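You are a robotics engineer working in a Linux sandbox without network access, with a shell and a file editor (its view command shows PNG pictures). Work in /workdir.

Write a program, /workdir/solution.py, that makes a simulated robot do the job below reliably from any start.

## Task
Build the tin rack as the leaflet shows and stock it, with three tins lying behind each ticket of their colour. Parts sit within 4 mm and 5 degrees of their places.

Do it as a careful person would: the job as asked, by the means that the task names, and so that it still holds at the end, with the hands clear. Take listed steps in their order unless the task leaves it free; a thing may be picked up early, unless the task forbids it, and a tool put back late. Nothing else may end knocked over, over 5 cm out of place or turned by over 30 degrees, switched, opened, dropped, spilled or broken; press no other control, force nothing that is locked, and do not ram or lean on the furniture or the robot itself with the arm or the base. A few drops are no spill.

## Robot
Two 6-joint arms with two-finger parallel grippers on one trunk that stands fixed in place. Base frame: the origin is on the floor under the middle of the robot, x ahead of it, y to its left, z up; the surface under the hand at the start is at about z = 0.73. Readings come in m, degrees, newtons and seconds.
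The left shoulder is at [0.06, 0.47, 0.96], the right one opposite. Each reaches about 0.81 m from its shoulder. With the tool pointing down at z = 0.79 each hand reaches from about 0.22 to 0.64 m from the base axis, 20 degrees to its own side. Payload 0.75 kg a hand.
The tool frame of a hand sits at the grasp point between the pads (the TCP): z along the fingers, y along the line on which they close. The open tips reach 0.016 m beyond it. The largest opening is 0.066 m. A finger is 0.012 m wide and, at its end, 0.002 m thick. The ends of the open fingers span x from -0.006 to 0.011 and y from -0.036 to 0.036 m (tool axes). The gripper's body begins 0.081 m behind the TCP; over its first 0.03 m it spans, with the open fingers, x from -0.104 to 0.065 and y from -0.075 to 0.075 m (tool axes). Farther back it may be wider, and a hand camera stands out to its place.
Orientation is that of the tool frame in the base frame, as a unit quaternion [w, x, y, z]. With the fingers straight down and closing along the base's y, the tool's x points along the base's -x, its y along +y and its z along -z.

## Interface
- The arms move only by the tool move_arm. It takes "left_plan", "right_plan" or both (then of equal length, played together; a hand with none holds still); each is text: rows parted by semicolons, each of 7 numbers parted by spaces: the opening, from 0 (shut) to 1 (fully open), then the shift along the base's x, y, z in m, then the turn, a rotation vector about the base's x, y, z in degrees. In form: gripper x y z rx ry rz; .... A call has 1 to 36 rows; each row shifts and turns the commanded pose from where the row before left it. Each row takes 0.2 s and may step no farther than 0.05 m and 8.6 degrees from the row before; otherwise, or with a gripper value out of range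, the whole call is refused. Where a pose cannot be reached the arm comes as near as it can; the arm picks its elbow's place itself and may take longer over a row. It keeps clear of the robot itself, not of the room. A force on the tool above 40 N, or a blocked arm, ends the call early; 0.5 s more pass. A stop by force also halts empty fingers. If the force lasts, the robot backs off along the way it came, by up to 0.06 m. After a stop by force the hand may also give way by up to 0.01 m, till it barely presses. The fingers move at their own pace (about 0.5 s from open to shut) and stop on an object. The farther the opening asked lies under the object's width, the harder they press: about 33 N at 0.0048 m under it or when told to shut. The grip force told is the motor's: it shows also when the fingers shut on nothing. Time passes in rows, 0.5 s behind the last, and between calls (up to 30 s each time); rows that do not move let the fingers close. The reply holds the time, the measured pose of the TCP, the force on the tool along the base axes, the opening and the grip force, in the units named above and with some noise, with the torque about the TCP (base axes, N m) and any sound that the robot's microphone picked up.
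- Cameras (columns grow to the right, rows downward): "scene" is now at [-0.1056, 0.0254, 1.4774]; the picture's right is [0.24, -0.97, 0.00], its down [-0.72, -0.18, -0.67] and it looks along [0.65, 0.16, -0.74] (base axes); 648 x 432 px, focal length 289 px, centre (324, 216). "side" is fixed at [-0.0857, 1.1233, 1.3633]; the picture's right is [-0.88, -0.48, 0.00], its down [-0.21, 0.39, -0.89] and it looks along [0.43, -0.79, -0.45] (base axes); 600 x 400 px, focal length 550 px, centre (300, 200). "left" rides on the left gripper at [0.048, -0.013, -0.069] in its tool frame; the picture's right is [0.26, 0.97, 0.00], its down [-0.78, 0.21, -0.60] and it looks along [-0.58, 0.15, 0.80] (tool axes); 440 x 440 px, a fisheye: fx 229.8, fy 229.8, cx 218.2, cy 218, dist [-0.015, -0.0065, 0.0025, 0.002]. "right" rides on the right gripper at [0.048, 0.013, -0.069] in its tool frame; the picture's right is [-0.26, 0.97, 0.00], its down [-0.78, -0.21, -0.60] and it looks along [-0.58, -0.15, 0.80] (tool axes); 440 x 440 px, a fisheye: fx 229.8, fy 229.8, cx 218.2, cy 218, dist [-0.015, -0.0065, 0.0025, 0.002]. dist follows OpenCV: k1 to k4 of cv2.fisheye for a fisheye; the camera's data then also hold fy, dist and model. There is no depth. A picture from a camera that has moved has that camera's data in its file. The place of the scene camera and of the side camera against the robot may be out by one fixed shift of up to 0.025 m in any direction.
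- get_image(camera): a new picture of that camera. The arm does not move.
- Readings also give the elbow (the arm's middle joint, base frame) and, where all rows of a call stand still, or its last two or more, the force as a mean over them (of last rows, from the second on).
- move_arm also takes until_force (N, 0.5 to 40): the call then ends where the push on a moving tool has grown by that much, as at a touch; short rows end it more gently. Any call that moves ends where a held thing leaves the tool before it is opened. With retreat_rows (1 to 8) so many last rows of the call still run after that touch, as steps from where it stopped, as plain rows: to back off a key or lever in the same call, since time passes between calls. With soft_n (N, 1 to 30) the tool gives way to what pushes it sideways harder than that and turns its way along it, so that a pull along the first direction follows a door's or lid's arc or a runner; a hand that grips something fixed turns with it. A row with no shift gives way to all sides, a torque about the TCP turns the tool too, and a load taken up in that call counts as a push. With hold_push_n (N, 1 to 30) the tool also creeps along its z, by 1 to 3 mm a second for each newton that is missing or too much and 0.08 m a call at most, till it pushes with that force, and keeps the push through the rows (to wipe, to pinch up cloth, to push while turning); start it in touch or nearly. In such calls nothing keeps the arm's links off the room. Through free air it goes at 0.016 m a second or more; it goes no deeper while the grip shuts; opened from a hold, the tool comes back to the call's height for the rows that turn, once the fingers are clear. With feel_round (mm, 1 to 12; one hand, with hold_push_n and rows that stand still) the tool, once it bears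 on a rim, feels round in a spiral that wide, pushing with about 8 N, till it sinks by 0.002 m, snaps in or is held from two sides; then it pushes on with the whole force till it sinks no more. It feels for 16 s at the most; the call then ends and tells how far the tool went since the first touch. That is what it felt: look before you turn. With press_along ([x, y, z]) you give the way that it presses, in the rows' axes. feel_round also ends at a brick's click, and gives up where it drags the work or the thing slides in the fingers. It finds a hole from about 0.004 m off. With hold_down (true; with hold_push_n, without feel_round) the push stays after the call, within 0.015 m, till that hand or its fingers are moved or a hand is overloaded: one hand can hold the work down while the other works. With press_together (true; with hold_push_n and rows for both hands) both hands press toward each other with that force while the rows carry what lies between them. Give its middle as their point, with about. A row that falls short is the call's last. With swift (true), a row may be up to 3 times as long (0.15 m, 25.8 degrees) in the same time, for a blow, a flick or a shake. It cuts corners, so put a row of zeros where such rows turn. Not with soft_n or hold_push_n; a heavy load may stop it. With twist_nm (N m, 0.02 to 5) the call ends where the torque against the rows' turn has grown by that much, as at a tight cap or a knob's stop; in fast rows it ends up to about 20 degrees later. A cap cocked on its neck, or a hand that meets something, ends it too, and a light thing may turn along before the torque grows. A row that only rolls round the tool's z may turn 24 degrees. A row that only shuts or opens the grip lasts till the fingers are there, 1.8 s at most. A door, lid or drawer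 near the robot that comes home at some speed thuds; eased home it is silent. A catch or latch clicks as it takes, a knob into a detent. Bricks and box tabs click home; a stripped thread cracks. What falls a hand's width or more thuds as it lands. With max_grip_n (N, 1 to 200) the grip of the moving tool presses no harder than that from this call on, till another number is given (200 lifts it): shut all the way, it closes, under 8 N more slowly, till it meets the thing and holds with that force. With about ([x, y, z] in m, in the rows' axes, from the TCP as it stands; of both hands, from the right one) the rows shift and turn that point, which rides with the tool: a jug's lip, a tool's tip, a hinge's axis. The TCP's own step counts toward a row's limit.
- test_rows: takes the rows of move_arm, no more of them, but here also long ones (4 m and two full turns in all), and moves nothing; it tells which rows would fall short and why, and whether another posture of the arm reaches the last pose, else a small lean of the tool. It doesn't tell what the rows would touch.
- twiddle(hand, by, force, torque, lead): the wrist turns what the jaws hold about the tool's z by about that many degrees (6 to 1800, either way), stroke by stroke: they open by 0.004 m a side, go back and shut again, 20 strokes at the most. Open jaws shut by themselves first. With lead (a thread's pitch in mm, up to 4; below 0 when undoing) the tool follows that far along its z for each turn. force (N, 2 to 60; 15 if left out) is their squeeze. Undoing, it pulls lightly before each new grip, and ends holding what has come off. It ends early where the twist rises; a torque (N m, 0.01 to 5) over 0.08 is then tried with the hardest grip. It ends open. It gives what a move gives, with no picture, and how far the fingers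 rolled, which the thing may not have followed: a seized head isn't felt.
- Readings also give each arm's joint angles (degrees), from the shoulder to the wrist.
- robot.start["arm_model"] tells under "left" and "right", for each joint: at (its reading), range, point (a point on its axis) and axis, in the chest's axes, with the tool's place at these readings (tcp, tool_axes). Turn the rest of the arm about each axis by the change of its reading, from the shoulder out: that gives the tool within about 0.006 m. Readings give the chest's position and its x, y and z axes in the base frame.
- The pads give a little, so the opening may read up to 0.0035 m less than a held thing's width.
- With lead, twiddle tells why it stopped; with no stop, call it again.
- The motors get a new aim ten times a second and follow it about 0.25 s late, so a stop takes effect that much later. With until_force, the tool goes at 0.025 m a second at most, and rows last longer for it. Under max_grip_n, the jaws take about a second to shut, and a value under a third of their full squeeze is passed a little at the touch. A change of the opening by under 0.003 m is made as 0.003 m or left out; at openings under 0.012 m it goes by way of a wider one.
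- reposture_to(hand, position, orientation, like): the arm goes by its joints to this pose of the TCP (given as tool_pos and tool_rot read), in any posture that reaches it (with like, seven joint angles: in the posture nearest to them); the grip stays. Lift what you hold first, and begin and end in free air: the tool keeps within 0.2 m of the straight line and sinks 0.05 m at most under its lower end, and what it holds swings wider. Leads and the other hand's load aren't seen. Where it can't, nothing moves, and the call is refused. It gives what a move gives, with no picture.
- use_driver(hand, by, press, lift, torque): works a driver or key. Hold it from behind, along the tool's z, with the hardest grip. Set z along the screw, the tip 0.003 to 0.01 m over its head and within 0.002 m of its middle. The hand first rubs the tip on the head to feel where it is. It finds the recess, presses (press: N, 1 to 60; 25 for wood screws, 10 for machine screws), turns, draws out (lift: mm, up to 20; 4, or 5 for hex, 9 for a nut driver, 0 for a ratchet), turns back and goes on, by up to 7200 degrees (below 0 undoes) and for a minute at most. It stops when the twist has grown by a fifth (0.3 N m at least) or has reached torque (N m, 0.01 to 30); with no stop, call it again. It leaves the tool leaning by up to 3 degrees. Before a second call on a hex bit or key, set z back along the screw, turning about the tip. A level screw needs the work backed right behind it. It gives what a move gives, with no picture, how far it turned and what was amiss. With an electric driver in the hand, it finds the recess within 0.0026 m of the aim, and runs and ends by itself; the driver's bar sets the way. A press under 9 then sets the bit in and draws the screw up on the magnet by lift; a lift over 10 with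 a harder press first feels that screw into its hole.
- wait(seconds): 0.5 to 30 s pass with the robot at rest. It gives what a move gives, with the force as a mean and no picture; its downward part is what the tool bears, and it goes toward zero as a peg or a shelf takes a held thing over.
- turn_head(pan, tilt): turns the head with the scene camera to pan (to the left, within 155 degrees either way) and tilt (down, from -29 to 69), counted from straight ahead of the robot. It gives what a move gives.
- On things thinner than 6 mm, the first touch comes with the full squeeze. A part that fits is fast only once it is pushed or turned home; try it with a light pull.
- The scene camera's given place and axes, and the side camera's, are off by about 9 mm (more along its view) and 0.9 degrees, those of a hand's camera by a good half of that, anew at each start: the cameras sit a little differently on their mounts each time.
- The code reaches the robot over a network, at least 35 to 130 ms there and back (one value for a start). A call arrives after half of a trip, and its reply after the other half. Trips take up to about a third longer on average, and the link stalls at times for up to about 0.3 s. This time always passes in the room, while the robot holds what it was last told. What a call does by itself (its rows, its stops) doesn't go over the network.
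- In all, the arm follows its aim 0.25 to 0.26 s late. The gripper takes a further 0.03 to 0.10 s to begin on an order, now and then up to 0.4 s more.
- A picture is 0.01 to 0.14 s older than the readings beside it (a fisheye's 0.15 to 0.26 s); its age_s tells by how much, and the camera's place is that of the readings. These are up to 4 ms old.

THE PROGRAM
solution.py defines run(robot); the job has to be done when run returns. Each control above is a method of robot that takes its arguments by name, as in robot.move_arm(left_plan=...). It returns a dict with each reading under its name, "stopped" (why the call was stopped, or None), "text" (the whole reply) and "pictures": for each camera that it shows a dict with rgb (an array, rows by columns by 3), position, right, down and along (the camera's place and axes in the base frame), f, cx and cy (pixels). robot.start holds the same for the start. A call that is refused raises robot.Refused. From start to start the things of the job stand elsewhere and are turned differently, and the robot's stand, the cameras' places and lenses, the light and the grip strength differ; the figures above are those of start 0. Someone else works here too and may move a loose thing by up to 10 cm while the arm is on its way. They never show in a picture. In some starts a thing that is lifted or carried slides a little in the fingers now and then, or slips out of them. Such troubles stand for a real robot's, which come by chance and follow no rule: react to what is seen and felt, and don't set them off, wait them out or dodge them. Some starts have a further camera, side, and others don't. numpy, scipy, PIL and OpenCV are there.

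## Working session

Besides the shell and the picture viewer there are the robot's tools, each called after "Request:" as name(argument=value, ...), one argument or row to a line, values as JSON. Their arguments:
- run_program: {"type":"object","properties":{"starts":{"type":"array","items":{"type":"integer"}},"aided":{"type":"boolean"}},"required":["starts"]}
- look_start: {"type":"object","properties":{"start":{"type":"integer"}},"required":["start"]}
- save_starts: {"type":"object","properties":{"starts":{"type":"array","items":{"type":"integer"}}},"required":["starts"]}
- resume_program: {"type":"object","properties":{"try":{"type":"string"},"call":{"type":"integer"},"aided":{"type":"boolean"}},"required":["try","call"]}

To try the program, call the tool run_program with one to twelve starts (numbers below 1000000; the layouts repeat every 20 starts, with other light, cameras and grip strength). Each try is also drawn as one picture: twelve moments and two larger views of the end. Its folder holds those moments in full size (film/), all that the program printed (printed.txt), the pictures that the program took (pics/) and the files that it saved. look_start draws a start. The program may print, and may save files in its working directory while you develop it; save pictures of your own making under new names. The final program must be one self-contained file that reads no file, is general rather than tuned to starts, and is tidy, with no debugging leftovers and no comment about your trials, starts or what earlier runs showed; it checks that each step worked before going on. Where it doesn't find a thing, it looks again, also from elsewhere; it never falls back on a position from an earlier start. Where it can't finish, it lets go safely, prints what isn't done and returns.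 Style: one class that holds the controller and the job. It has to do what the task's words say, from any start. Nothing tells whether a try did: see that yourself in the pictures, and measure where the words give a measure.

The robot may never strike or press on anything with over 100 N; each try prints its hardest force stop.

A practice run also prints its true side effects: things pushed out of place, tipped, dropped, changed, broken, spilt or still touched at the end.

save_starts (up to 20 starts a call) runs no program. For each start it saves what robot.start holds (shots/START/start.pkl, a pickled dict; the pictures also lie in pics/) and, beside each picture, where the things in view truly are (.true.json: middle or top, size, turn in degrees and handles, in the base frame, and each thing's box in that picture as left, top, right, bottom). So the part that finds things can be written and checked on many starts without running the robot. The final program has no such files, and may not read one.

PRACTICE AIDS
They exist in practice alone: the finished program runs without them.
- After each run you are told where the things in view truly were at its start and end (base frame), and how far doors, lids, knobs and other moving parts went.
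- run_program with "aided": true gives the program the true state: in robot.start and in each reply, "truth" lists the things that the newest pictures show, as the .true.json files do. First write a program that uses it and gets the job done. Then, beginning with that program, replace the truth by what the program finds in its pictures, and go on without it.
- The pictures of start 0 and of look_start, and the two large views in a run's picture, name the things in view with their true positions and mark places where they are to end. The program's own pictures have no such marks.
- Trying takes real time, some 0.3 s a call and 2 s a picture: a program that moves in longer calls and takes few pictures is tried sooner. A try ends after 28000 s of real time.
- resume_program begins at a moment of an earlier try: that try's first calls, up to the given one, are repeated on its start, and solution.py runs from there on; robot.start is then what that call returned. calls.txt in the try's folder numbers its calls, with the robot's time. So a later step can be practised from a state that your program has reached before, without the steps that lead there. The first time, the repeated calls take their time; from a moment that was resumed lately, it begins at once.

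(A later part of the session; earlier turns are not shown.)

```bash
cd /workdir && cat src/65_find.py src/70_plan.py
```

```text
    # ------------------------------------------------------------ finding a thing again

    def unexplained(self, view, name):
        """The picture's edge maps without the edges of the other things and of the arms."""
        to_camera, known = inv(self.pose(view.camera)), np.zeros(view.usable.shape, np.uint8)
        others = [other for other in self.things if other not in self.family(name) and not self.things[other].doubtful]
        known[pixel_index(view, self.sample(view, others, 1.5).pixels)] = 1
        for piece in self.arm_pieces("left") + self.arm_pieces("right"):
            points = apply(to_camera, skin([piece]))
            points = points[unit(points)[:, 2] > 0.2]
            if len(points) > 2 and piece[0] != view.camera.replace("camera", "lens"):
                cv2.fillConvexPoly(known, cv2.convexHull(project(view, points).astype(np.int32)), 1)
        free = cv2.dilate(known, np.ones((5, 5), np.uint8)) == 0
        return edge_maps(SimpleNamespace(image=view.image, usable=view.usable & free, maps={}), 3)

    def likeness(self, view, name):
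        """How well each pixel has a part's colour; lettering on labels is closed over."""
        maps, kind = colour_maps(view.image, TABLE_WOOD), self.things[name].kind
        if kind in ("tin", "ticket"):
            return cv2.morphologyEx(maps[self.colour(name)], cv2.MORPH_CLOSE, np.ones((5, 5), np.uint8))
        return 1 - np.maximum(maps["teal"], maps["label"]) * hasattr(SHAPES[kind], "pads")

    def resting_places(self, name, around):
        """The poses in which a thing may lie near a point, tile by tile, each with the shifts that cover its tile."""
        shape, ground = self.things[name].shape, solids(self.thing_pieces(self.family(name)))
        steps, levels = np.arange(-48, 49, 6) * MM, np.arange(1, 100, 2) * MM
        for x, y in product((-0.1, 0, 0.1), repeat=2):
            places = np.array(cuboid(around[0] + x + steps, around[1] + y + steps, [TABLE]))
            inside = clearance(places[:, None, None] + np.outer(levels, (0, 0, 1))[:, None], ground) < 0
            places[:, 2] += (inside * levels).max(1)
            centre = np.median(places, 0)
            for rest, yaw in product(shape.rests, shape.yaws):
                yield shift(*centre) @ turn(2, yaw * DEG) @ rest, places - centre

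    def sightings(self, view, name, places):
        """Those of the places at which a thing would best account for the picture's unexplained edges."""
        maps, to_camera = self.unexplained(view, name), inv(self.pose(view.camera))
        members = [("", self.things[part].shape, inv(self.pose(name)) @ self.pose(part)) for part in self.family(name)]
        body, likeness, found, best = solids(members).planes, self.likeness(view, name), [], []
        for T, shifts in places:
            samples = [edge_samples(view, shape, to_camera @ T @ local, 8) for _, shape, local in members]
            points = np.vstack([apply(member[2], edges[0]) for member, edges in zip(members, samples)])
            shown = ~hidden(inv(to_camera @ T)[:3, 3], points, body, np.full(len(body), -0.4 * MM))
            if shown.sum() >= 8:
                directions = direction_index(np.vstack([edges[1] for edges in samples])[shown])
                pixels = project(view, apply(to_camera, apply(T, points[shown]) + shifts[:, None]))
                scores = (maps[(directions, *pixel_index(view, pixels))] - 0.2).sum(1) / np.sqrt(shown.sum())
                scores *= filling(view, likeness, pixels)
                found.append((scores.max(), shift(*shifts[scores.argmax()]) @ T))
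        for _, T in sorted(found, key=lambda sighting: -sighting[0]):
            if len(best) < 16 and all(np.linalg.norm(difference(T, other) / spread(12, 12)) > 1 for other in best):
                best.append(T)
        return best

    def evidence(self, view, name):
        """Fits a thing with all that stands on it; tells by how many edge points that beats a chance match."""
        count, share = overall(self.fit(view, self.family(name)))
        pixels = self.sample(view, [name], 5).pixels
        return count * (share * filling(view, self.likeness(view, name), pixels) - 0.55) if len(pixels) else 0.0

    def best_fit(self, view, name, poses):
        """The evidence for the best fit that starts from one of the poses, and the estimate after it."""
        before, shape, fits = self.snapshot(), self.things[name].shape, []
        leeway = spread(4, (8, 4, 4)) if hasattr(shape, "pads") else spread((5, 5, 0.2), (0.03, 0.03, 2))
        for T in poses:
            self.assume(name, inv(self.pose(self.frames[name].parent)) @ T, leeway, pivot=shift(*shape.middle))
            fits.append((self.evidence(view, name), self.snapshot()))
            self.go_back(before)
        return max(fits, key=lambda fit: fit[0])

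    def look_down_at(self, point, turn_by, elevation):
        """A picture of a point on the table by the nearest free hand that gets there, or None."""
        free = [hand for hand in HANDS if not self.arms[hand].held]
        for hand in sorted(free, key=lambda hand: abs(self.arms[hand].shoulder[1] - point[1])):
            way = point - self.arms[hand].shoulder
            azimuth = np.arctan2(way[1], way[0]) / DEG + turn_by
            wishes = [(azimuth + swing, elevation + tilt, distance, 12) for tilt in (0, -12, 12, -25)
                      for distance in (0.26, 0.31, 0.22) for swing in (0, -20, 20)]
            if OTHER[hand] in free and np.linalg.norm((self.pose(OTHER[hand])[:3, 3] - point)[:2]) < 0.25:
                self.park(OTHER[hand])
            if self.visit(hand, point, wishes):
                return self.look(hand)
        return None

    def find_again(self, name, *guesses):
        """Searches from where a thing was outwards, until two views agree on its pose; tells whether they did."""
        thing, guesses = self.things[name], [self.pose(name), *guesses]
        thing.searches += 1
        places = [apply(T, thing.shape.middle) * (1, 1, 0) + (0, 0, TABLE + 0.02) for T in guesses]
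        grid = np.array(cuboid((0.36, 0.58), np.arange(-0.55, 0.56, 0.22), [TABLE + 0.02]))
        for around in places + sorted(grid, key=lambda point: np.linalg.norm(point - places[0])):
            sighted = False
            for turn_by, elevation in ((0, 65), (55, 50), (-55, 50), (0, 40), (25, 75)):
                view = self.look_down_at(around, turn_by, elevation)
                if view is None:
                    continue
                poses = guesses + self.sightings(view, name, self.resting_places(name, around))
                best, estimate = self.best_fit(view, name, poses)
                if sighted and self.evidence(view, name) > max(0.75 * best, 2):
                    thing.doubtful, thing.misses = False, 0
                    return True
                if best < 2 and (sighted or turn_by):
                    break
                if best >= 2:
                    self.go_back(estimate)
                    sighted, around = True, self.middle(name)
        return False

    # ------------------------------------------------------------ planning

    def rate(self, hand, name, ways, grasps, height, opening):
        """The cost of each grasp of a thing, by the best of the (pose, roll, cost) ways; and that way's number."""
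        poses, rolls, costs = map(np.array, zip(*ways))
        tools = poses[:, None] @ rolled(grasps[None], rolls[:, None])
        stations = (tools, approach(tools), raised(tools, height))
        costs = costs[:, None] + np.max([self.strain(hand, self.solve(hand, T)) for T in stations], 0)
        obstacles = self.obstacles(hand, (name,), other_arm=False)
        pieces = self.hand_pieces(hand, np.eye(4), opening)
        slack = 2.5 * MM * (len(grasps) == 1)
        parts = ((skin(pieces[:2]), 1.5 * MM - slack, 5 * MM), (skin(pieces[2:]), 6 * MM - slack, 18 * MM))
        best, choice = np.full(len(grasps), np.inf), np.zeros(len(grasps), int)
        columns = np.arange(len(grasps))
        for rows in np.argsort(costs, 0):
            total = costs[rows, columns]
            for points, least, ample in parts:
                tried = total < best
                if tried.any():
                    room = clearance(apply(tools[rows, columns][tried], points), obstacles)
                    total[tried] += np.where(room > least, np.maximum((ample - room) / (ample - least), 0) ** 2, np.inf)
            choice, best = np.where(total < best, rows, choice), np.minimum(total, best)
        return best, choice

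    def pick_ways(self, name):
        return [(self.pose(name), roll, cost) for roll, cost in self.things[name].shape.rolls.items()]

    def pick_costs(self, hand, name):
        shape, grasps = self.things[name].shape, self.grasps[self.things[name].kind]
        costs, choice = self.rate(hand, name, self.pick_ways(name), grasps.poses, shape.lift * MM, shape.opening * MM)
        return costs + grasps.costs, choice

    def place_ways(self, name, seat):
        """A part has one pose in the rack; a tin is let go a little behind its place, turned any way."""
        T = self.pose("base") @ seat
        if self.things[name].kind != "tin":
            return [(T, 0, 0.0)]
        return [(T @ at(0, back, ramp_top(back) - ramp_top(0) + height) @ turn(0, roll * DEG), 0,
                 cost + height / 12 + abs(back - 20) / 30)
                for back in (-4, 4, 12, 20, 28) for height in (2, 8, 16, 24)
                for roll, cost in SHAPES["tin"].rolls.items() if roll >= -10]

    def place_costs(self, hand, name, seat, grasps):
        shape = self.things[name].shape
        return self.rate(hand, name, self.place_ways(name, seat), grasps, (shape.ledges[0] + 30) * MM,
                         (shape.width + RELEASE) * MM)

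    def costs_to_go(self, name, seat, handovers):
        """For each hand and grasp, the cost of getting the thing into its seat with so many handovers at most."""
        grasps = self.grasps[self.things[name].kind]
        costs = {hand: self.place_costs(hand, name, seat, grasps.poses)[0] + grasps.costs for hand in HANDS}
        for _ in range(handovers):
            costs = {hand: np.minimum(costs[hand], HANDOVER + np.where(grasps.apart, costs[OTHER[hand]] + grasps.costs,
                                                                       np.inf).min(1)) for hand in HANDS}
        return costs

    def match_up(self, names, seats):
        """The cheapest pairing of like things with seats, as (cost, name, seat), the cheapest to pick first."""
        picks = [{hand: self.pick_costs(hand, name)[0] for hand in HANDS} for name in names]
        onward = [self.costs_to_go(names[0], seat, 2) for seat in seats]
        costs = np.array([[min(1e3, *((pick[hand] + rest[hand]).min() for hand in HANDS)) for rest in onward]
                          for pick in picks])
        pairs = sorted(zip(*linear_sum_assignment(costs)), key=lambda pair: min(map(np.min, picks[pair[0]].values())))
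        return [(costs[i, j], names[i], j) for i, j in pairs]

    def meetings(self, giver, grasp):
        """Poses of the held thing at which the other hand can take it by a grasp, the easiest first."""
        taker, name = OTHER[giver], self.arms[giver].held
        own = inv(self.frames[name].local)
        poses = shift(*self.random.uniform((0.32, -0.12, 0.88), (0.48, 0.12, 1.02), (20000, 3)).T)
        poses[:, :3, :3] = Rotation.from_quat(self.random.standard_normal((len(poses), 4))).as_matrix()
        costs = 3 * poses[:, 2, 3]
        for hand, G in ((giver, own), (taker, grasp)):
            joints = self.solve(hand, poses @ G)
            costs += self.strain(hand, joints) + self.strain(hand, self.solve(hand, poses @ G @ shift(z=-BACK_OFF)))
            costs += 0.4 * (poses @ G)[:, 2, 2] + 0.04 * ((joints - self.joints(hand)) ** 2).sum(1)
        opening = self.things[name].shape.opening * MM
        room = self.obstacles(giver, other_arm=False)
        for k in np.argsort(costs)[:min(25, np.isfinite(costs).sum())]:
            giving, taking = ([self.arm_pieces(hand, self.solve(hand, poses[k] @ G @ shift(z=-back)), opening)
                               for back in (0, BACK_OFF)] for hand, G in ((giver, own), (taker, grasp)))
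            points = skin([*giving[0], *giving[1], *taking[0], *taking[1], (name, self.things[name].shape, poses[k])])
            if (clearance(points, room) >= NEAR and clearance(skin(sum(giving, [])), solids(sum(taking, []))) > 3 * MM
                    and clearance(skin(giving[0][4:]), solids(taking[0][4:])) >= NEAR):
                yield poses[k]
```

```bash
cd /workdir && cat src/80_job.py src/90_run.py src/x_dev.py src/x_full.py
```

```text
    # ------------------------------------------------------------ handling

    def feels(self, hand, name):
        """Whether the gap between the shut fingers is that of the thing."""
        width = self.things[name].shape.width
        return max(width - 4.5, 0.25) < self.arms[hand].gap / MM < width + 2.5

    def sees(self, camera, name, least=0.25):
        """Looks at a thing; false if it should show and less than a share of its edges do."""
        count, share = self.look(camera, name).matches[name]
        return count < 12 or share >= least

    def take(self, hand, name, grasp, roll, waiting, symmetry=np.eye(4)):
        """Goes to a thing by way of a waiting pose, looks, and shuts the fingers on it."""
        thing, hold = self.things[name], symmetry @ rolled(grasp, roll)
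        if not self.travel(hand, waiting(self.pose(name) @ hold), thing.shape.opening * MM):
            return False
        wary, expected = not (thing.searches or self.holder(name)), self.middle(name)
        seen = self.sees(hand, name, 0.66 if wary else 0.3)
        if not seen or (wary and np.linalg.norm(self.middle(name) - expected) > 8 * MM):
            thing.doubtful = not self.holder(name)
            return False
        tool = self.pose(name) @ hold
        if self.glide(hand, blend(waiting(tool), tool, 0.3), tool, pace=0.5):
            self.grip(hand, 0)
            if self.feels(hand, name):
                self.hang(name, hand, symmetry)
                pads = grasp @ shift(*PAD)
                self.assume(name, inv(grasp), spread(0.3, 0.6 + 0.2 * abs(roll)), (1, 3, 5), pads)
                self.loosen(name, spread((0.6, 0, 0.6), (0, 0.6, 0)), pads)
                self.arms[hand].held = name
                return True
        self.grip(hand, thing.shape.opening * MM)
        self.glide(hand, waiting(tool))
        thing.doubtful = not self.holder(name)
        return False

    def pick(self, name, seat):
        """Lifts a thing by the hand and the grasp that get it to its seat most easily; after misses, by others."""
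        thing, support = self.things[name], self.frames[name].parent
        loads = solids(self.thing_pieces((name, "base", *KIT)))
        if clearance(apply(raised(self.pose(name), 15 * MM), thing.shape.skin), loads) < -2.5 * MM:
            raise RuntimeError(f"something lies on the {thing.kind}")
        onward = self.costs_to_go(name, seat, 2)
        rated = {hand: self.pick_costs(hand, name) for hand in HANDS}
        costs = np.array([rated[hand][0] + onward[hand] for hand in HANDS])
        costs += self.random.random(costs.shape) * max(thing.searches - 1, 0)
        if not np.isfinite(costs.min()):
            raise RuntimeError(f"no hand can bring the {thing.kind} to its place")
        side, number = np.unravel_index(costs.argmin(), costs.shape)
        hand, roll = HANDS[side], self.pick_ways(name)[rated[HANDS[side]][1][number]][1]
        if self.take(hand, name, self.grasps[thing.kind].poses[number], roll, approach):
            thing.origin = self.pose(name)
            self.glide(hand, raised(self.pose(hand), thing.shape.lift * MM), touching=True)
            if support:
                self.loosen(support, NUDGE)
            self.inspect(name, [hand])

    def lose(self, hand, name):
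        """Takes note that a thing has left the fingers, and lifts the hand off it."""
        self.hang(name, None)
        self.arms[hand].held, self.things[name].doubtful = None, True
        self.glide(hand, raised(self.pose(hand), 0.04))

    def hand_over(self, giver, name, costs):
        """Passes the held thing to the other hand, which takes it by the cheapest grasp that can be met."""
        taker, shape, grasps = OTHER[giver], self.things[name].shape, self.grasps[self.things[name].kind]
        for k in np.argsort(costs)[:min(12, np.isfinite(costs).sum())]:
            for meeting in self.meetings(giver, shape.turnover @ grasps.poses[k]):
                if not (self.travel(giver, meeting @ inv(self.frames[name].local)) and self.inspect(name, [giver])):
                    return
                if self.take(taker, name, grasps.poses[k], 0, lambda T: T @ shift(z=-BACK_OFF), shape.turnover):
                    self.arms[giver].held = None
                    self.grip(giver, shape.opening * MM)
                    self.glide(giver, self.pose(giver) @ shift(z=-BACK_OFF))
                    self.loosen(name, spread((1, 0, 1), (0, 1, 0)), self.pads_on(taker, name))
                    self.look(giver, name)
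                return
        raise RuntimeError(f"the hands cannot pass the {self.things[name].kind} between them")

    def watch(self, hand, name, stations):
        """Puts the free hand where its camera best sees the base and the other hand's load at the first station."""
        other, shape = OTHER[hand], self.things[name].shape
        working = [self.solve(other, tool) for tool in stations]
        pieces = sum((self.arm_pieces(other, joints, FULL_GAP) for joints in working), [])
        pieces += [(name, shape, tool @ self.frames[name].local) for tool in stations]
        obstacles = solids(pieces + self.thing_pieces() + [("room", ROOM, np.eye(4))])
        target = apply(stations[0] @ self.frames[name].local, shape.middle)
        points, angles = self.moving_skin(hand, FULL_GAP), {side: arm.angles for side, arm in self.arms.items()}
        self.arms[other].angles = working[0] - self.arms[other].error
        views = []
        for wish in cuboid(range(-180, 180, 20), (12, 25, 40), (0.15, 0.2, 0.26, 0.33)):
            tool = self.viewpoint(hand, target, *wish, 18)
            joints = self.solve(hand, tool)
            if self.strain(hand, joints) < 0.6 and self.room_at(hand, joints, points, obstacles) >= NEAR:
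                self.arms[hand].angles = joints - self.arms[hand].error
                owners = self.sample(self.views[hand], [name, "base"], 9).groups // 1000
                views.append((np.sum(owners == 0) * np.sqrt(min(np.sum(owners == 1), 120)), tool))
        for side, arm in self.arms.items():
            arm.angles = angles[side]
        views.sort(key=lambda view: -view[0])
        return any(self.travel(hand, tool, FULL_GAP, False) for score, tool in views[:4] if score > 0)

    def offset(self, name, seat):
        """How far a thing is from a seat, as a shift and a turn in the base's axes."""
        return difference(seat, inv(self.pose("base")) @ self.pose(name))

    def above(self, name, way, height, x=0.0, y=0.0):
        """The tool's pose when the held thing is so many mm above and beside a pose on the base."""
        return self.pose("base") @ shift(x * MM, y * MM, height * MM) @ way @ inv(self.frames[name].local)

    def inspect(self, name, cameras):
        """Looks how a held thing lies in the fingers now."""
        hand = self.holder(name)
        self.loosen(name, SLIDE + WOBBLE, self.pads_on(hand, name))
        return self.feels(hand, name) and all([self.sees(camera, name) for camera in cameras])

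    def lower(self, hand, name, way, ledges, cameras):
        """Presses the held thing down past the ledges, circling where it catches; tells whether it is down."""
        caught = 0
        while caught < 4:
            height = self.offset(name, way)[2] / MM
            level = min(height, max([0] + [ledge for ledge in ledges if ledge < height + 2.5]))
            if level == 0 and self.things[name].kind == "tin":
                self.glide(hand, self.above(name, way, 0), pace=0.3, touching=True)
            else:
                circle = [self.above(name, way, level, (0.5 + caught) * np.cos(angle), (0.5 + caught) * np.sin(angle))
                          for angle in np.arange(9) * np.pi / 3 if caught]
                self.press(hand, self.above(name, way, level), *circle)
            self.loosen("base", spread((0.7, 0.7, 0), (0, 0, 0.2)))
            reached = self.offset(name, way)[2] / MM
            if not self.feels(hand, name):
                return False
            if reached < 2.5 + 3.5 * (self.things[name].kind == "tin"):
                return True
            caught = caught + 1 if reached > level - 3 else 0
            if caught and not self.inspect(name, cameras):
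                return False
        return False

    def place(self, hand, name, seat, way):
        """Lowers the held thing to a pose on the base, under both hands' cameras, and lets go."""
        shape, other = self.things[name].shape, OTHER[hand]
        drop = ramp_top(seat[0, 3] / MM) - ramp_top(way[0, 3] / MM) + (way[2, 3] - seat[2, 3]) / MM
        ledges = [ledge - drop for ledge in shape.ledges]
        if not (self.travel(hand, self.above(name, way, ledges[0] + 30)) and self.inspect(name, [hand])):
            return
        stations = [self.above(name, way, height) for height in (ledges[0] + 8, 0, ledges[0] + 30)]
        cameras = [other, hand] if self.watch(other, name, stations + [approach(stations[1])]) else [hand]
        if not (self.glide(hand, *(self.above(name, way, ledges[0] + height) for height in (22, 10)), pace=0.4)
                and self.inspect(name, cameras)):
            return
        if not self.lower(hand, name, way, ledges, cameras):
            if self.feels(hand, name):
                self.glide(hand, raised(self.pose(hand), (ledges[0] + 20) * MM - self.offset(name, way)[2]),
                           touching=True)
            return
        self.let_go(hand, name, "base")
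        if self.things[name].kind == "tin":
            self.assume(name, seat, spread((1.5, 3, 1), (0, 1, 1.5)))
        else:
            self.loosen(name, spread(1.5, 1))
        matches = [self.look(camera, name).matches[name] for camera in cameras]
        self.things[name].doubtful = not any(count >= 12 and share >= 0.55 for count, share in matches)

    def let_go(self, hand, name, support):
        shape, tool = self.things[name].shape, self.pose(hand)
        self.hang(name, support)
        self.arms[hand].held = None
        self.glide(hand, tool, touching=True)
        self.grip(hand, (shape.width + RELEASE) * MM)
        self.glide(hand, approach(tool))

    def carry_on(self, hand, name, seat):
        """Seats the held thing, or passes it to the other hand if that is the better one for it."""
        grasps = self.grasps[self.things[name].kind]
        own, choice = self.place_costs(hand, name, seat, inv(self.frames[name].local)[None])
        index = np.argmin([np.linalg.norm(difference(G, inv(self.frames[name].local)) / spread(10, 10))
                           for G in grasps.poses])
        costs = np.where(grasps.apart[index], self.costs_to_go(name, seat, 1)[OTHER[hand]] + grasps.costs, np.inf)
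        if own[0] + grasps.costs[index] > HANDOVER + costs.min() + 0.5:
            self.hand_over(hand, name, costs)
        elif np.isfinite(own[0]):
            self.place(hand, name, seat, inv(self.pose("base")) @ self.place_ways(name, seat)[choice[0]][0])
        else:
            raise RuntimeError(f"the {self.things[name].kind} is held so that it cannot be seated")

    def sits(self, name, seat):
        limits = spread(8, (8, 180, 8)) if self.things[name].kind == "tin" else spread(3.5, 4)
        return (abs(self.offset(name, seat)) < limits).all()

    def bring(self, name, seat):
        """Takes a thing through whatever steps it still needs until it is seen in its seat."""
        thing = self.things[name]
        for _ in range(16):
            hand = self.holder(name)
            lost = [other for other in ("base", self.frames[name].parent, name)
                    if other in self.things and self.things[other].doubtful]
            if hand and not self.feels(hand, name):
                self.lose(hand, name)
            elif lost:
                guesses = [thing.origin, self.pose("base") @ seat] if lost[0] == name else []
                if not self.find_again(lost[0], *guesses):
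                    raise RuntimeError(f"the {self.things[lost[0]].kind} is not to be found")
            elif hand:
                self.carry_on(hand, name, seat)
            elif self.sits(name, seat):
                self.hang(name, "base")
                self.seated[name] = seat
                return
            else:
                self.pick(name, seat)
        raise RuntimeError(f"the {thing.kind} would not go into its place")

    def put_down(self, hand):
        """Sets what a hand holds on a free part of the table: upright if it can, else as it hangs."""
        name = self.arms[hand].held
        shape, hanging = self.things[name].shape, shift(*-self.middle(name)) @ self.pose(name)
        hanging = raised(hanging, -apply(hanging, shape.skin)[:, 2].min())
        things = solids(self.thing_pieces([name]))
        places = shift(*self.random.uniform((0.32, -0.62, TABLE), (0.72, 0.62, TABLE), (400, 3)).T)
        places = places @ turn(2, self.random.uniform(-np.pi, np.pi, len(places)))
        ways = [(T @ rest, 0, cost) for rest, cost in ((shape.rests[0], 0.0), (hanging, 5.0)) for T in places
                if clearance(apply(T @ rest, shape.skin), things) > 15 * MM]
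        grasp = inv(self.frames[name].local)
        if ways:
            costs, choice = self.rate(hand, name, ways, grasp[None], 0.05, (shape.width + RELEASE) * MM)
            tool = ways[choice[0]][0] @ grasp
            if np.isfinite(costs[0]) and self.travel(hand, raised(tool, 0.05)):
                self.glide(hand, tool, pace=0.3, touching=True)
                self.let_go(hand, name, None)

    # ------------------------------------------------------------ the job

    def best_stand(self):
        """Where, close to its place, the base would best stand for a hand to seat the header at its back."""
        frame, start = self.frames["base"], self.pose("base")
        header = next(name for name, thing in self.things.items() if thing.kind == "header")
        picks = {hand: self.pick_costs(hand, header)[0] for hand in HANDS}
        others, stands = solids(self.thing_pieces(["base"])), []
        for x, y, yaw in product((0, -20, -38), (0, -8, 8), (0, -4, 4, -8, 8)):
            frame.local, effort = start @ at(x, y, 0, yaw), np.linalg.norm((x / 60, y / 40, yaw / 12))
            if not effort or clearance(apply(frame.local, SHAPES["base"].skin), others) > 12 * MM:
                onward = self.costs_to_go(header, seats("header")[0], 2)
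                stands.append((min((picks[hand] + onward[hand]).min() for hand in HANDS) + effort + (effort > 0),
                               frame.local))
        frame.local = start
        return min(stands, key=lambda stand: stand[0])[1]

    def draw_nearer(self):
        """Slides the base a little by the front wall of its middle pocket, if its back is hard to reach."""
        start, goal, opening = self.pose("base"), self.best_stand(), 36 * MM
        if np.allclose(start, goal):
            return
        grasps = np.array([hand_pose((-0.116, 0, 0.008), yaw, pitch) @ shift(z=-0.016)
                           for yaw in (90, -90) for pitch in range(-45, 46, 15)])
        costs = np.array([sum(self.rate(hand, "base", [(T, 0, 0.0)], grasps, 0.05, opening)[0] for T in (start, goal))
                          + grasps[:, 2, 2] for hand in HANDS])
        side, number = np.unravel_index(costs.argmin(), costs.shape)
        hand, grasp = HANDS[side], grasps[number]
        if np.isfinite(costs.min()) and self.travel(hand, approach(start @ grasp), opening):
            self.look(hand)
            if self.glide(hand, self.pose("base") @ grasp, pace=0.4):
                self.grip(hand, 0)
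                move = inv(start) @ goal if 10 * MM < self.arms[hand].gap < 20 * MM else np.eye(4)
                self.glide(hand, self.pose("base") @ move @ grasp, pace=0.15, touching=True)
                self.assume("base", self.pose(hand) @ inv(grasp), spread(3, 2.5), (0, 1, 5))
                self.grip(hand, opening)
            self.glide(hand, approach(self.pose(hand)))
            self.look_over("base")

    def fill(self, kind, places, colour=None):
        """Brings things of a kind and colour to those of the places that are still empty."""
        while True:
            empty = [seat for seat in places if not any(np.allclose(seat, T) for T in self.seated.values())]
            if not empty:
                return
            for name, thing in self.things.items():
                if thing.doubtful and thing.searches < 3:
                    self.find_again(name)
            names = [name for name, thing in self.things.items() if thing.kind == kind and name not in self.seated
                     and colour in (None, self.colour(name))]
            if not names:
                raise RuntimeError(f"no {kind} is left for an empty place")
            placed = [(name, seat) for name in names for seat in empty if self.sits(name, seat)]
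            _, name, number = self.match_up(names, empty)[0]
            self.bring(*(placed[0] if placed else (name, empty[number])))

    def look_over(self, name):
        """Looks at the base or a tray with each hand from two sides; tells the best match of each thing on it."""
        best = {}
        for hand, azimuth in product(HANDS, (-45, 0)):
            if self.view_from(hand, name, azimuth, 50, 0.26):
                for other, (count, share) in self.views[hand].matches.items():
                    if count >= 12:
                        best[other] = max(best.get(other, 0), share)
        return best

    def check_rack(self):
        """Looks whether all that was seated still is; what is not, counts as not done again."""
        for name in self.seated:
            self.loosen(name, spread(1, 0.5))
        shares = self.look_over("base")
        amiss = [name for name, seat in self.seated.items() if shares.get(name, 1) < 0.4 or not self.sits(name, seat)]
        for name in amiss:
            self.things[name].doubtful = True
            del self.seated[name]
        return not amiss

    def steps(self):
        """The leaflet's steps, as the kind of thing, its places and its colour."""
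        steps = [(kind, seats(kind), None) for kind in ("ramp", "divider", "header")]
        steps += [("ticket", [seat], colour) for colour, seat in zip(LANES, seats("ticket"))][::-1]
        return steps + [("tin", [tin_seat(colour, row)], colour) for row in range(3) for colour in LANES]

    def work(self):
        self.survey()
        self.draw_nearer()
        for _ in range(3):
            for step in self.steps():
                self.fill(*step)
            if self.check_rack():
                return

    def leave(self):
        """Puts down what the hands hold, takes them clear, and prints what is not done."""
        for hand, arm in self.arms.items():
            if arm.held:
                self.put_down(hand)
        for hand in HANDS:
            self.park(hand)
        for kind, places, colour in self.steps():
            missing = sum(not any(np.allclose(seat, T) for T in self.seated.values()) for seat in places)
            if missing:
                print(f"Not done: {missing} x {colour + ' ' if colour else ''}{kind}")


def run(robot):
    builder = RackBuilder(robot)
    try:
        builder.work()
    except (RuntimeError, robot.Refused) as trouble:
        print(f"Stopped: {trouble}")
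    finally:
        builder.leave()


# ---- development only
import pickle, time, copy, os
np.set_printoptions(linewidth=200, suppress=True, precision=1)
STATE = ('covariance', 'frames', 'arms', 'things', 'seated', 'head', 'random')
fmt = lambda d: '%s%s' % (d[:3] * 1e3, d[3:] / DEG)


class Counted:
    def __init__(s, robot, n=0):
        s.r = robot; s.start = robot.start; s.Refused = robot.Refused; s.n = n
    def __getattr__(s, k):
        f = getattr(s.r, k)
        def g(**kw):
            s.n += 1
            return f(**kw)
        return g


class Dev(RackBuilder):
    def __init__(s, robot):
        super().__init__(Counted(robot)); s.moves = []; s.notes = []; s.pics = 0; s.t0 = time.process_time(); s.out = open('dev.txt', 'w', buffering=1)
    def say(s, *a):
        print('[%d %.0f]' % (s.robot.n, s.reply['t']), *a, file=s.out)
    def state(s):
        d = {k: getattr(s, k) for k in STATE}
        d['things'] = {n: SimpleNamespace(**{**vars(t), 'shape': None}) for n, t in s.things.items()}
        d['views'] = {n: SimpleNamespace(camera=v.camera, focal=v.focal, centre=v.centre, dist=v.dist) for n, v in s.views.items()}
        d['reply'] = {k: v for k, v in s.reply.items() if k != 'pictures'}
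        return d
    def restore(s, d):
        for k, v in copy.deepcopy(d).items(): setattr(s, k, v)
        for t in s.things.values(): t.shape = SHAPES[t.kind]
        for n, v in getattr(s, 'views', {}).items():
            s.views[n] = make_view(dict(rgb=np.zeros((440, 440, 3) if v.dist is not None else (432, 648, 3)), cx=v.centre[0], cy=v.centre[1], dist=v.dist, f=v.focal), v.camera)
    def mark(s, tag):
        pickle.dump(s.state(), open('state_%d.pkl' % s.robot.n, 'wb')); s.say('MARK', tag)
    def take_picture(s, camera):
        r = s.robot.get_image(camera=camera); s.picture = r['pictures'][camera]; s.truth = r.get('truth')
        real = s.robot; s.robot = SimpleNamespace(get_image=lambda camera: r)
        v = super().take_picture(camera); s.robot = real
        return v
    def study(s, view, single=()):
        s.pics += 1; before = copy.deepcopy(s.state()); C = s.pose(view.camera); t = time.process_time()
        old = {n: s.frames[n].local for n in (*single, 'base')}
        super().study(view, single)
        pickle.dump(dict(before=before, after=s.state(), picture=s.picture, camera=view.camera, single=single, matches=view.matches, call=s.robot.n, truth=s.truth), open('look_%d.pkl' % s.robot.n, 'wb'))
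        f = lambda d: '%s%s' % (d[:3] * 1e3, d[3:] / DEG)
        s.say('look', view.camera.split()[0], '%.1fs' % (time.process_time() - t), 'cam', f(difference(C, s.pose(view.camera))),
              ' '.join('%s:%d/%.2f' % (n.replace(' ', ''), c, m) for n, (c, m) in view.matches.items() if c >= 25 and (m < 0.5 or n == 'base') or n in single),
              *[n + f(to_step(inv(old[n]) @ s.frames[n].local)) for n in old if abs(to_step(inv(old[n]) @ s.frames[n].local)).max() > 6e-4], 'off ' + fmt(s.offset(*s.way)) if s.way else '')
    def take_reply(s, r):
        super().take_reply(r)
        extra = [l for l in r['text'].split('\n') if l.split(':')[0] not in r and l.strip()]
        if r['stopped'] or extra: s.say('TEXT', r['stopped'], extra)
    def drive(s, hand, path, pace=1.0, touching=False):
        a = s.arms[hand]; q0 = a.angles; lag = a.lag; goal = path[-1] - a.error
        ok = super().drive(hand, path, pace, touching)
        e = difference(forward(a.shoulder, goal), forward(a.shoulder, a.angles))
        s.moves.append(dict(hand=hand, q0=q0, path=np.array(path) - a.error, cmd=inverse(a.shoulder, a.aim)[0], q=a.angles, lag=lag, local=s.frames[a.held].local if a.held else None, shoulder=a.shoulder, touching=touching, held=a.held, pace=pace, force=s.reply[hand + '_contact_force'], call=s.robot.n))
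        s.say(hand[0], 'touch' if touching else 'move', (s.pose(hand)[:3, 3] * 1e3).round().astype(int), 'err', e[:3] * 1e3, e[3:] / DEG, 'F', np.array(s.reply[hand + '_contact_force']), 'gap %.1f' % (a.gap * 1e3), '' if ok else 'FAILED', 'off ' + fmt(s.offset(*s.way)) if s.way and a.held else '')
        return ok
    def describe(s, G):
        p = apply(G, PAD) * 1e3
        return 'u%.1f y%.1f z%.1f p%.1f%s' % (*p, np.degrees(np.arctan2(G[0, 2], -G[2, 2])), 'f' if G[1, 1] < 0 else '')
    def take(s, hand, name, grasp, roll, *a):
        s.say('TAKE', hand, name, s.describe(grasp), 'roll', roll); ok = super().take(hand, name, grasp, roll, *a)
        s.say('took' if ok else 'MISSED', 'gap %.1f force %.0f' % (s.arms[hand].gap * 1e3, s.reply[hand + '_finger_force']), s.describe(inv(s.frames[name].local)) if ok else ''); return ok
    def place(s, hand, name, seat, way):
        s.say('PLACE', hand, name, s.describe(inv(s.frames[name].local))); s.way = (name, way); r = super().place(hand, name, seat, way); s.way = None; return r
    way = None
    def find_again(s, name, *g):
        s.mark('search ' + name); old = s.pose(name); ok = super().find_again(name, *g)
        s.say('FOUND' if ok else 'NOT FOUND', name, 'moved', fmt(difference(old, s.pose(name))), 'at', fmt(to_step(s.pose(name)))); s.notes.append('search %s@%d%s' % (name, s.robot.n, '' if ok else ' FAILED')); return ok
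    def best_fit(s, view, name, poses):
        r = super().best_fit(view, name, poses); s.say('best fit %.1f' % r[0], fmt(to_step(s.pose(s.frames[name].parent) @ r[1][0][0][name]))); return r
    def best_stand(s):
        t = time.process_time(); T = super().best_stand(); s.say('STAND', fmt(to_step(s.pose('base'))), '->', fmt(to_step(inv(s.pose('base')) @ T)), '%.0fs' % (time.process_time() - t)); return T
    def lose(s, hand, name):
        s.say('LOST', name); s.notes.append('slip %s@%d' % (name, s.robot.n)); super().lose(hand, name)
    def check_rack(s):
        s.mark('check'); before = dict(s.seated); ok = super().check_rack()
        s.say('CHECK', ok, [n for n in before if n not in s.seated])
        for n, T in before.items(): s.say('  final', n, fmt(s.offset(n, T)))
        return ok
    def bring(s, name, seat):
        s.mark('bring %s to y=%d' % (name, seat[1, 3] * 1e3)); t = s.reply['t']
        try: super().bring(name, seat)
        finally: s.say('DONE' if name in s.seated else 'NOT DONE', name, fmt(s.offset(name, seat)), '%.0fs' % (s.reply['t'] - t))
    def finish(s):
        pickle.dump(s.moves, open('moves.pkl', 'wb')); s.mark('end')
        print('cpu %.0f pics %d' % (time.process_time() - s.t0, s.pics), *s.notes)


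def run(robot):
    b = Dev(robot)
    try:
        b.work()
        print('all done')
    except RuntimeError as e:
        print('gave up:', e); b.say('GAVE UP', e)
        for c in ('left', 'right', 'scene'): b.look(c)
    finally:
        b.leave(); b.finish()
```

```bash
cd /workdir && cat lg.sh; for s in 4 10 13 27; do echo "== $s"; cat runs/011_start$s/printed.txt | tail -8; grep -nE "LOST|FOUND|GAVE|FAILED|NOT DONE|MISSED" runs/011_start$s/dev.txt | cut -c1-200 | head -30; done
```

```text
#!/bin/bash
# lg.sh RUN from to : compact log
awk -v a=$2 -v b=$3 '{n=substr($1,2)+0} n>=a && n<=b' runs/$1/dev.txt | sed -E 's/ +/ /g; s/\[ /[/g; s/ \]/]/g; s/ [0-9.]+s cam/ cam/; s/-0\. /0 /g; s/-0\.\]/0]/g; s/\. / /g; s/\.\]/]/g; s/(tin|partstray|tinstray)[0-9]*:[0-9]+\/[0-9.]+ ([a-z])/\2/g' | cut -c1-${4:-220}
== 4
gave up: the tin is not to be found
Not done: 1 x blue tin
cpu 290 pics 200 search header 21@175 slip tin 19@384 search tin 19@389 search tin 13@521 FAILED
189:[171 352] MISSED gap 21.4 force 0 
197:[175 392] FOUND header 21 moved [-0.1 -0.5  0.4][0.1 0.3 0.1] at [ 574.  -255.2  734.9][ -0.2   0.5 -90.6]
432:[384 820] r move [ 514 -188  869] err [  14.6 -148.8  -11.4] [-0.9  6.4  1.6] F [-2.2 -1.1 -3.5] gap 0.0 FAILED off [  17.7 -147.8   64.5][-1.   7.1  1.9]
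433:[384 820] LOST tin 19
442:[389 835] FOUND tin 19 moved [  -9.1  -67.9 -102.1][ 0.5 -0.6 -1. ] at [ 504.7 -249.   760.7][  2.4  -3.1 -90.8]
522:[460 976] MISSED gap 66.0 force 0 
615:[521 1202] NOT FOUND tin 13 moved [-0.4 -0.1 -0.1][ 0.6 -4.3  0.5] at [ 336.9 -252.   761. ][  3.9  -2.9 -90.3]
616:[521 1202] NOT DONE tin 13 [-190.4 -224.   -41.4][ 0.8 -4.3  1.4] 236s
617:[521 1202] GAVE UP the tin is not to be found
== 10
gave up: the tin is not to be found
Not done: 1 x red tin
Not done: 1 x green tin
Not done: 1 x blue tin
Not done: 1 x red tin
Not done: 1 x green tin
Not done: 1 x blue tin
cpu 197 pics 150 slip tin 16@315 search tin 16@377 FAILED
355:[315 623] r move [ 447 -184  880] err [ -11.9 -286.4    1.4] [-14.9   3.1  23.4] F [ 1.   0.8 -0.8] gap 0.0 FAILED off [  12.7 -287.    62.5][-15.1   2.7  24.1]
356:[315 623] LOST tin 16
450:[377 869] NOT FOUND tin 16 moved [ -39.5  -51.5 -110.9][ 12.6  18.9 -19.8] at [ 406.4 -228.3  763.8][ -0.5   3.1 -89.2]
451:[377 869] NOT DONE tin 16 [  -0.3 -342.2  -28.8][1.5 2.4 6.9] 265s
452:[377 869] GAVE UP the tin is not to be found
== 13
gave up: the tin is not to be found
Not done: 1 x green tin
Not done: 1 x blue tin
cpu 1261 pics 196 search ticket 5@236 search tin 12@420 search tin 14@664 FAILED
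244:[222 448] MISSED gap 17.7 force 0 
267:[236 512] FOUND ticket 5 moved [-0.1 -0.2 -0.6][-0.9 -0.6 -0.2] at [309.  225.6 733.5][-0.8 -0.6 -0.9]
473:[414 848] MISSED gap 66.1 force 0 
484:[420 873] FOUND tin 12 moved [ 0.4 -0.4  0.6][ 0.4  1.3 -0.8] at [ 305.9 -203.8  761.5][ -0.9   1.2 -92.2]
519:[452 946] MISSED gap 66.1 force 0 
530:[461 982] r move [ 215 -469  898] err [-1.   2.4 -0.3] [ 0.9  2.4 -0.6] F [ 3.7 -1.5 -0.4] gap 66.1 FAILED 
531:[463 985] r move [ 156 -413  915] err [  8.8 -31.3 -22.8] [ 9.9 31.9 37.4] F [-1.  -1.2  1.9] gap 66.1 FAILED 
532:[464 986] r move [ 156 -421  908] err [-26.4  70.  -21.2] [ 1.8 38.3  6.8] F [-3.3  1.2 -1.7] gap 66.1 FAILED 
533:[465 987] r move [ 156 -421  908] err [-0.7 86.2 14.9] [-7.6 47.   9.2] F [-3.   0.4 -1.3] gap 66.1 FAILED 
534:[466 988] r move [ 156 -419  908] err [-71.7   4.1 -16.3] [15.5 32.3 24.1] F [-4.3 -0.6 -1.9] gap 66.1 FAILED 
535:[467 989] r move [ 156 -419  908] err [-64.8 -29.9 -18.5] [19.2 30.7 43.6] F [-3.1 -0.3 -2. ] gap 66.1 FAILED 
536:[468 990] r move [ 156 -419  908] err [-86.4  29.6 -13. ] [10.3 32.6  4.4] F [-2.6  0.  -0.4] gap 66.1 FAILED 
537:[469 990] r move [ 156 -419  908] err [-42.2  16.4 -55.3] [15.8 32.1 24.7] F [-2.1  0.  -1.4] gap 66.1 FAILED 
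538:[470 991] r move [ 156 -419  908] err [-34.6 -30.7 -58.4] [18.7 30.8 44.3] F [-2.5 -0.1 -1.3] gap 66.1 FAILED 
539:[471 992] r move [ 156 -419  908] err [-61.   50.2 -51.7] [10.5 31.9  4.8] F [-2.6  0.4 -1.6] gap 66.1 FAILED 
540:[472 993] r move [ 157 -419  908] err [-94.   -6.1  15.8] [15.  32.3 23.6] F [-1.3 -0.4 -2.1] gap 66.1 FAILED 
541:[473 994] r move [ 157 -419  908] err [-87.8 -30.4  14.2] [19.2 30.4 43. ] F [-1.2  0.7 -0.4] gap 66.1 FAILED 
542:[474 995] r move [ 157 -419  909] err [-105.4   12.5   18.5] [10.  32.8  4. ] F [-1.8 -1.1 -1.2] gap 66.1 FAILED 
543:[475 996] r move [ 157 -419  909] err [-208.2   97.  -114.3] [31.2  3.  47. ] F [-1.4 -0.4 -1.3] gap 66.1 FAILED 
548:[479 1009] r move [ 157 -419  909] err [-117.5  -14.7  -23. ] [21.9 21.5 20.8] F [-0.3 -0.5  0.2] gap 66.1 FAILED 
549:[480 1010] r move [ 157 -419  909] err [-111.5  -31.7  -23.7] [24.7 18.4 40.5] F [-0.9 -0.1  0.5] gap 66.1 FAILED 
550:[481 1011] r move [ 157 -419  909] err [-128.4   -1.4  -22. ] [18.5 24.   1. ] F [ 0.  -0.6 -0.4] gap 66.1 FAILED 
551:[482 1012] r move [ 157 -419  909] err [-98.   -6.3 -68.4] [22.1 21.4 21.3] F [-0.7  0.2  0.1] gap 66.1 FAILED 
552:[483 1013] r move [ 158 -419  909] err [-90.9 -30.9 -69.4] [24.8 18.4 41. ] F [-0.5 -0.1 -0.9] gap 66.1 FAILED 
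553:[484 1014] r move [ 158 -419  909] err [-112.    13.4  -67.3] [18.7 23.7  1.5] F [-1.1 -0.1 -0.2] gap 66.1 FAILED 
554:[485 1014] r move [ 158 -419  909] err [-133.   -21.6   13.5] [21.6 21.4 20.5] F [-0.1  1.4 -0.6] gap 66.1 FAILED 
555:[486 1015] r move [ 158 -419  909] err [-127.8  -32.6   12.9] [24.6 18.2 40.2] F [-0.6  0.7 -0.5] gap 66.1 FAILED 
556:[487 1016] r move [ 158 -419  909] err [-141.1  -13.4   14.4] [18.1 24.   0.8] F [-0.6 -0.3 -0.3] gap 66.1 FAILED 
557:[488 1017] r move [ 158 -419  909] err [-82.8  -2.4  -9.5] [15.7 31.4 23.5] F [-0.5 -0.8 -0.3] gap 66.1 FAILED 
558:[489 1018] r move [ 158 -419  909] err [-75.6 -34.6 -11.5] [19.5 29.6 43. ] F [ 0.6 -0.6  0.8] gap 66.1 FAILED 
== 27
Not done: 1 x blue tin
Not done: 1 x red tin
Not done: 1 x green tin
Not done: 1 x blue tin
Not done: 1 x red tin
Not done: 1 x green tin
Not done: 1 x blue tin
cpu 47 pics 56
149:[145 319] l touch [672 298 838] err [  0.7  -0.7 -11.1] [ 0.2  0.5 -0. ] F [ 5.9  0.1 -4.4] gap 5.1 FAILED 
167:[147 325] NOT DONE divider 9 [118.3 189.1  35.8][  3.1  -3.5 -87.9] 17s
168:[147 325] GAVE UP the divider would not go into its place
```

```bash
cd /workdir && cat t_find.py; cat t_fake.py; cat t_replay.py; cat a_jump.py
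```

```text
"""t_find.py RUN:call:name ... : search for a thing in a recorded look as if it were lost"""
from show import *
import time
ims=[]
for a in sys.argv[1:]:
    run,c,name=a.split(':');name=name.replace('_',' ');d,v=get(run,int(c));b=builder(d['after'])
    for t in b.things.values(): t.misses=t.searches=0
    old=b.pose(name);around=b.middle(name)+np.random.default_rng(1).uniform(-.06,.06,3);b.things[name].doubtful=True
    if b.holder(name): b.arms[b.holder(name)].held=None
    b.hang(name,None);b.frames[name].local=shift(z=-0.3)@old
    t=time.time();S=b.sightings(v,name,b.resting_places(name,around));t1=time.time()-t
    E=[b.best_fit(v,name,[T]) for T in S];k=int(np.argmax([e[0] for e in E]));b.go_back(E[k][1])
    print(a,'%.0fs %.0fs'%(t1,time.time()-t-t1),'best',k,np.array([e[0] for e in E]).round().astype(int),lib.fmt(difference(old,b.pose(name))),flush=True)
    ims.append(overlay(b,v,1.3,names=b.family(name)))
cv2.imwrite('v/s.png',tile(ims,3))
from fake import *
for i in map(int,sys.argv[1:]):
    t=time.time();b=Fake(i)
    try: b.work();r='ok'
    except RuntimeError as e: r=str(e)
    b.leave();L=b.out.getvalue();open('v/fake_%d.txt'%i,'w').write(L)
    print(i,r,'calls',b.robot.n,'looks',b.nlook,'t %.0f'%b.reply['t'],'takes',L.count('TAKE'),'missed',L.count('MISSED'),'places',L.count('PLACE'),'failed',L.count('FAILED'),'cpu %.0f'%(time.time()-t),flush=True)
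"""t_replay.py RUN... : replays study() on recorded looks, lists where a wide fit was taken"""
import sys,glob,time
from show import *
class R(Dev):
    def fit(s,view,names):
        m=RackBuilder.fit(s,view,names);s.trace.append(overall(m));return m
    def fit_widely(s,view,name,names,plain):
        s.trace=[];old=s.frames[name].local;m=RackBuilder.fit_widely(s,view,name,names,plain)
        s.tries+=len(s.trace)>1
        if overall(m)!=s.trace[0]: print(s.tag,name,'held' if s.holder(name) else 'family' if plain<0.5 else 'single',' '.join('%d/%.2f'%t for t in s.trace),lib.fmt(to_step(inv(old)@s.frames[name].local)),flush=True)
        return m
for run in sys.argv[1:]:
    tries=0;t=time.time();calls=sorted(int(f.split('_')[-1][:-4]) for f in glob.glob('runs/%s/look_*.pkl'%run))
    for c in calls:
        d,v=get(run,c);b=builder(d['before']);b.__class__=R;b.tag='%s %d %s'%(run,c,d['camera'][0]);b.tries=0
        RackBuilder.study(b,v,d['single']);tries+=b.tries
    print(run,'looks',len(calls),'retries',tries,'%.0fs'%(time.time()-t))
"""a_jump.py RUN...: jumps of estimates that are large against their sd"""
from show import *
for run in sys.argv[1:]:
  calls=sorted(int(f.split('_')[-1][:-4]) for f in glob.glob('runs/%s/look_*.pkl'%run));print('==',run)
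  for c in calls:
    d=pickle.load(open('runs/%s/look_%d.pkl'%(run,c),'rb'))
    if c<24: continue
    F=d['after']['frames']
    for name in ('base','parts tray','tins tray',*d['single']):
        a,b=d['before']['frames'][name],F[name]
        e=to_step(inv(a.local)@b.local);P=d['before']['covariance'][a.index,a.index];sd=np.sqrt(np.diag(P))
        if (abs(e)/(sd+spread(.3,.1))).max()>2.5 and (abs(e[:3]).max()>3e-3 or abs(e[3:]).max()>3*DEG):
            m={k:v for k,v in d['matches'].items() if k==name or F[k].parent==name}
            print(c,d['camera'][0],name,'held' if a.parent in HANDS else '',lib.fmt(e),'%d %.2f'%overall(m) if m else '')
```

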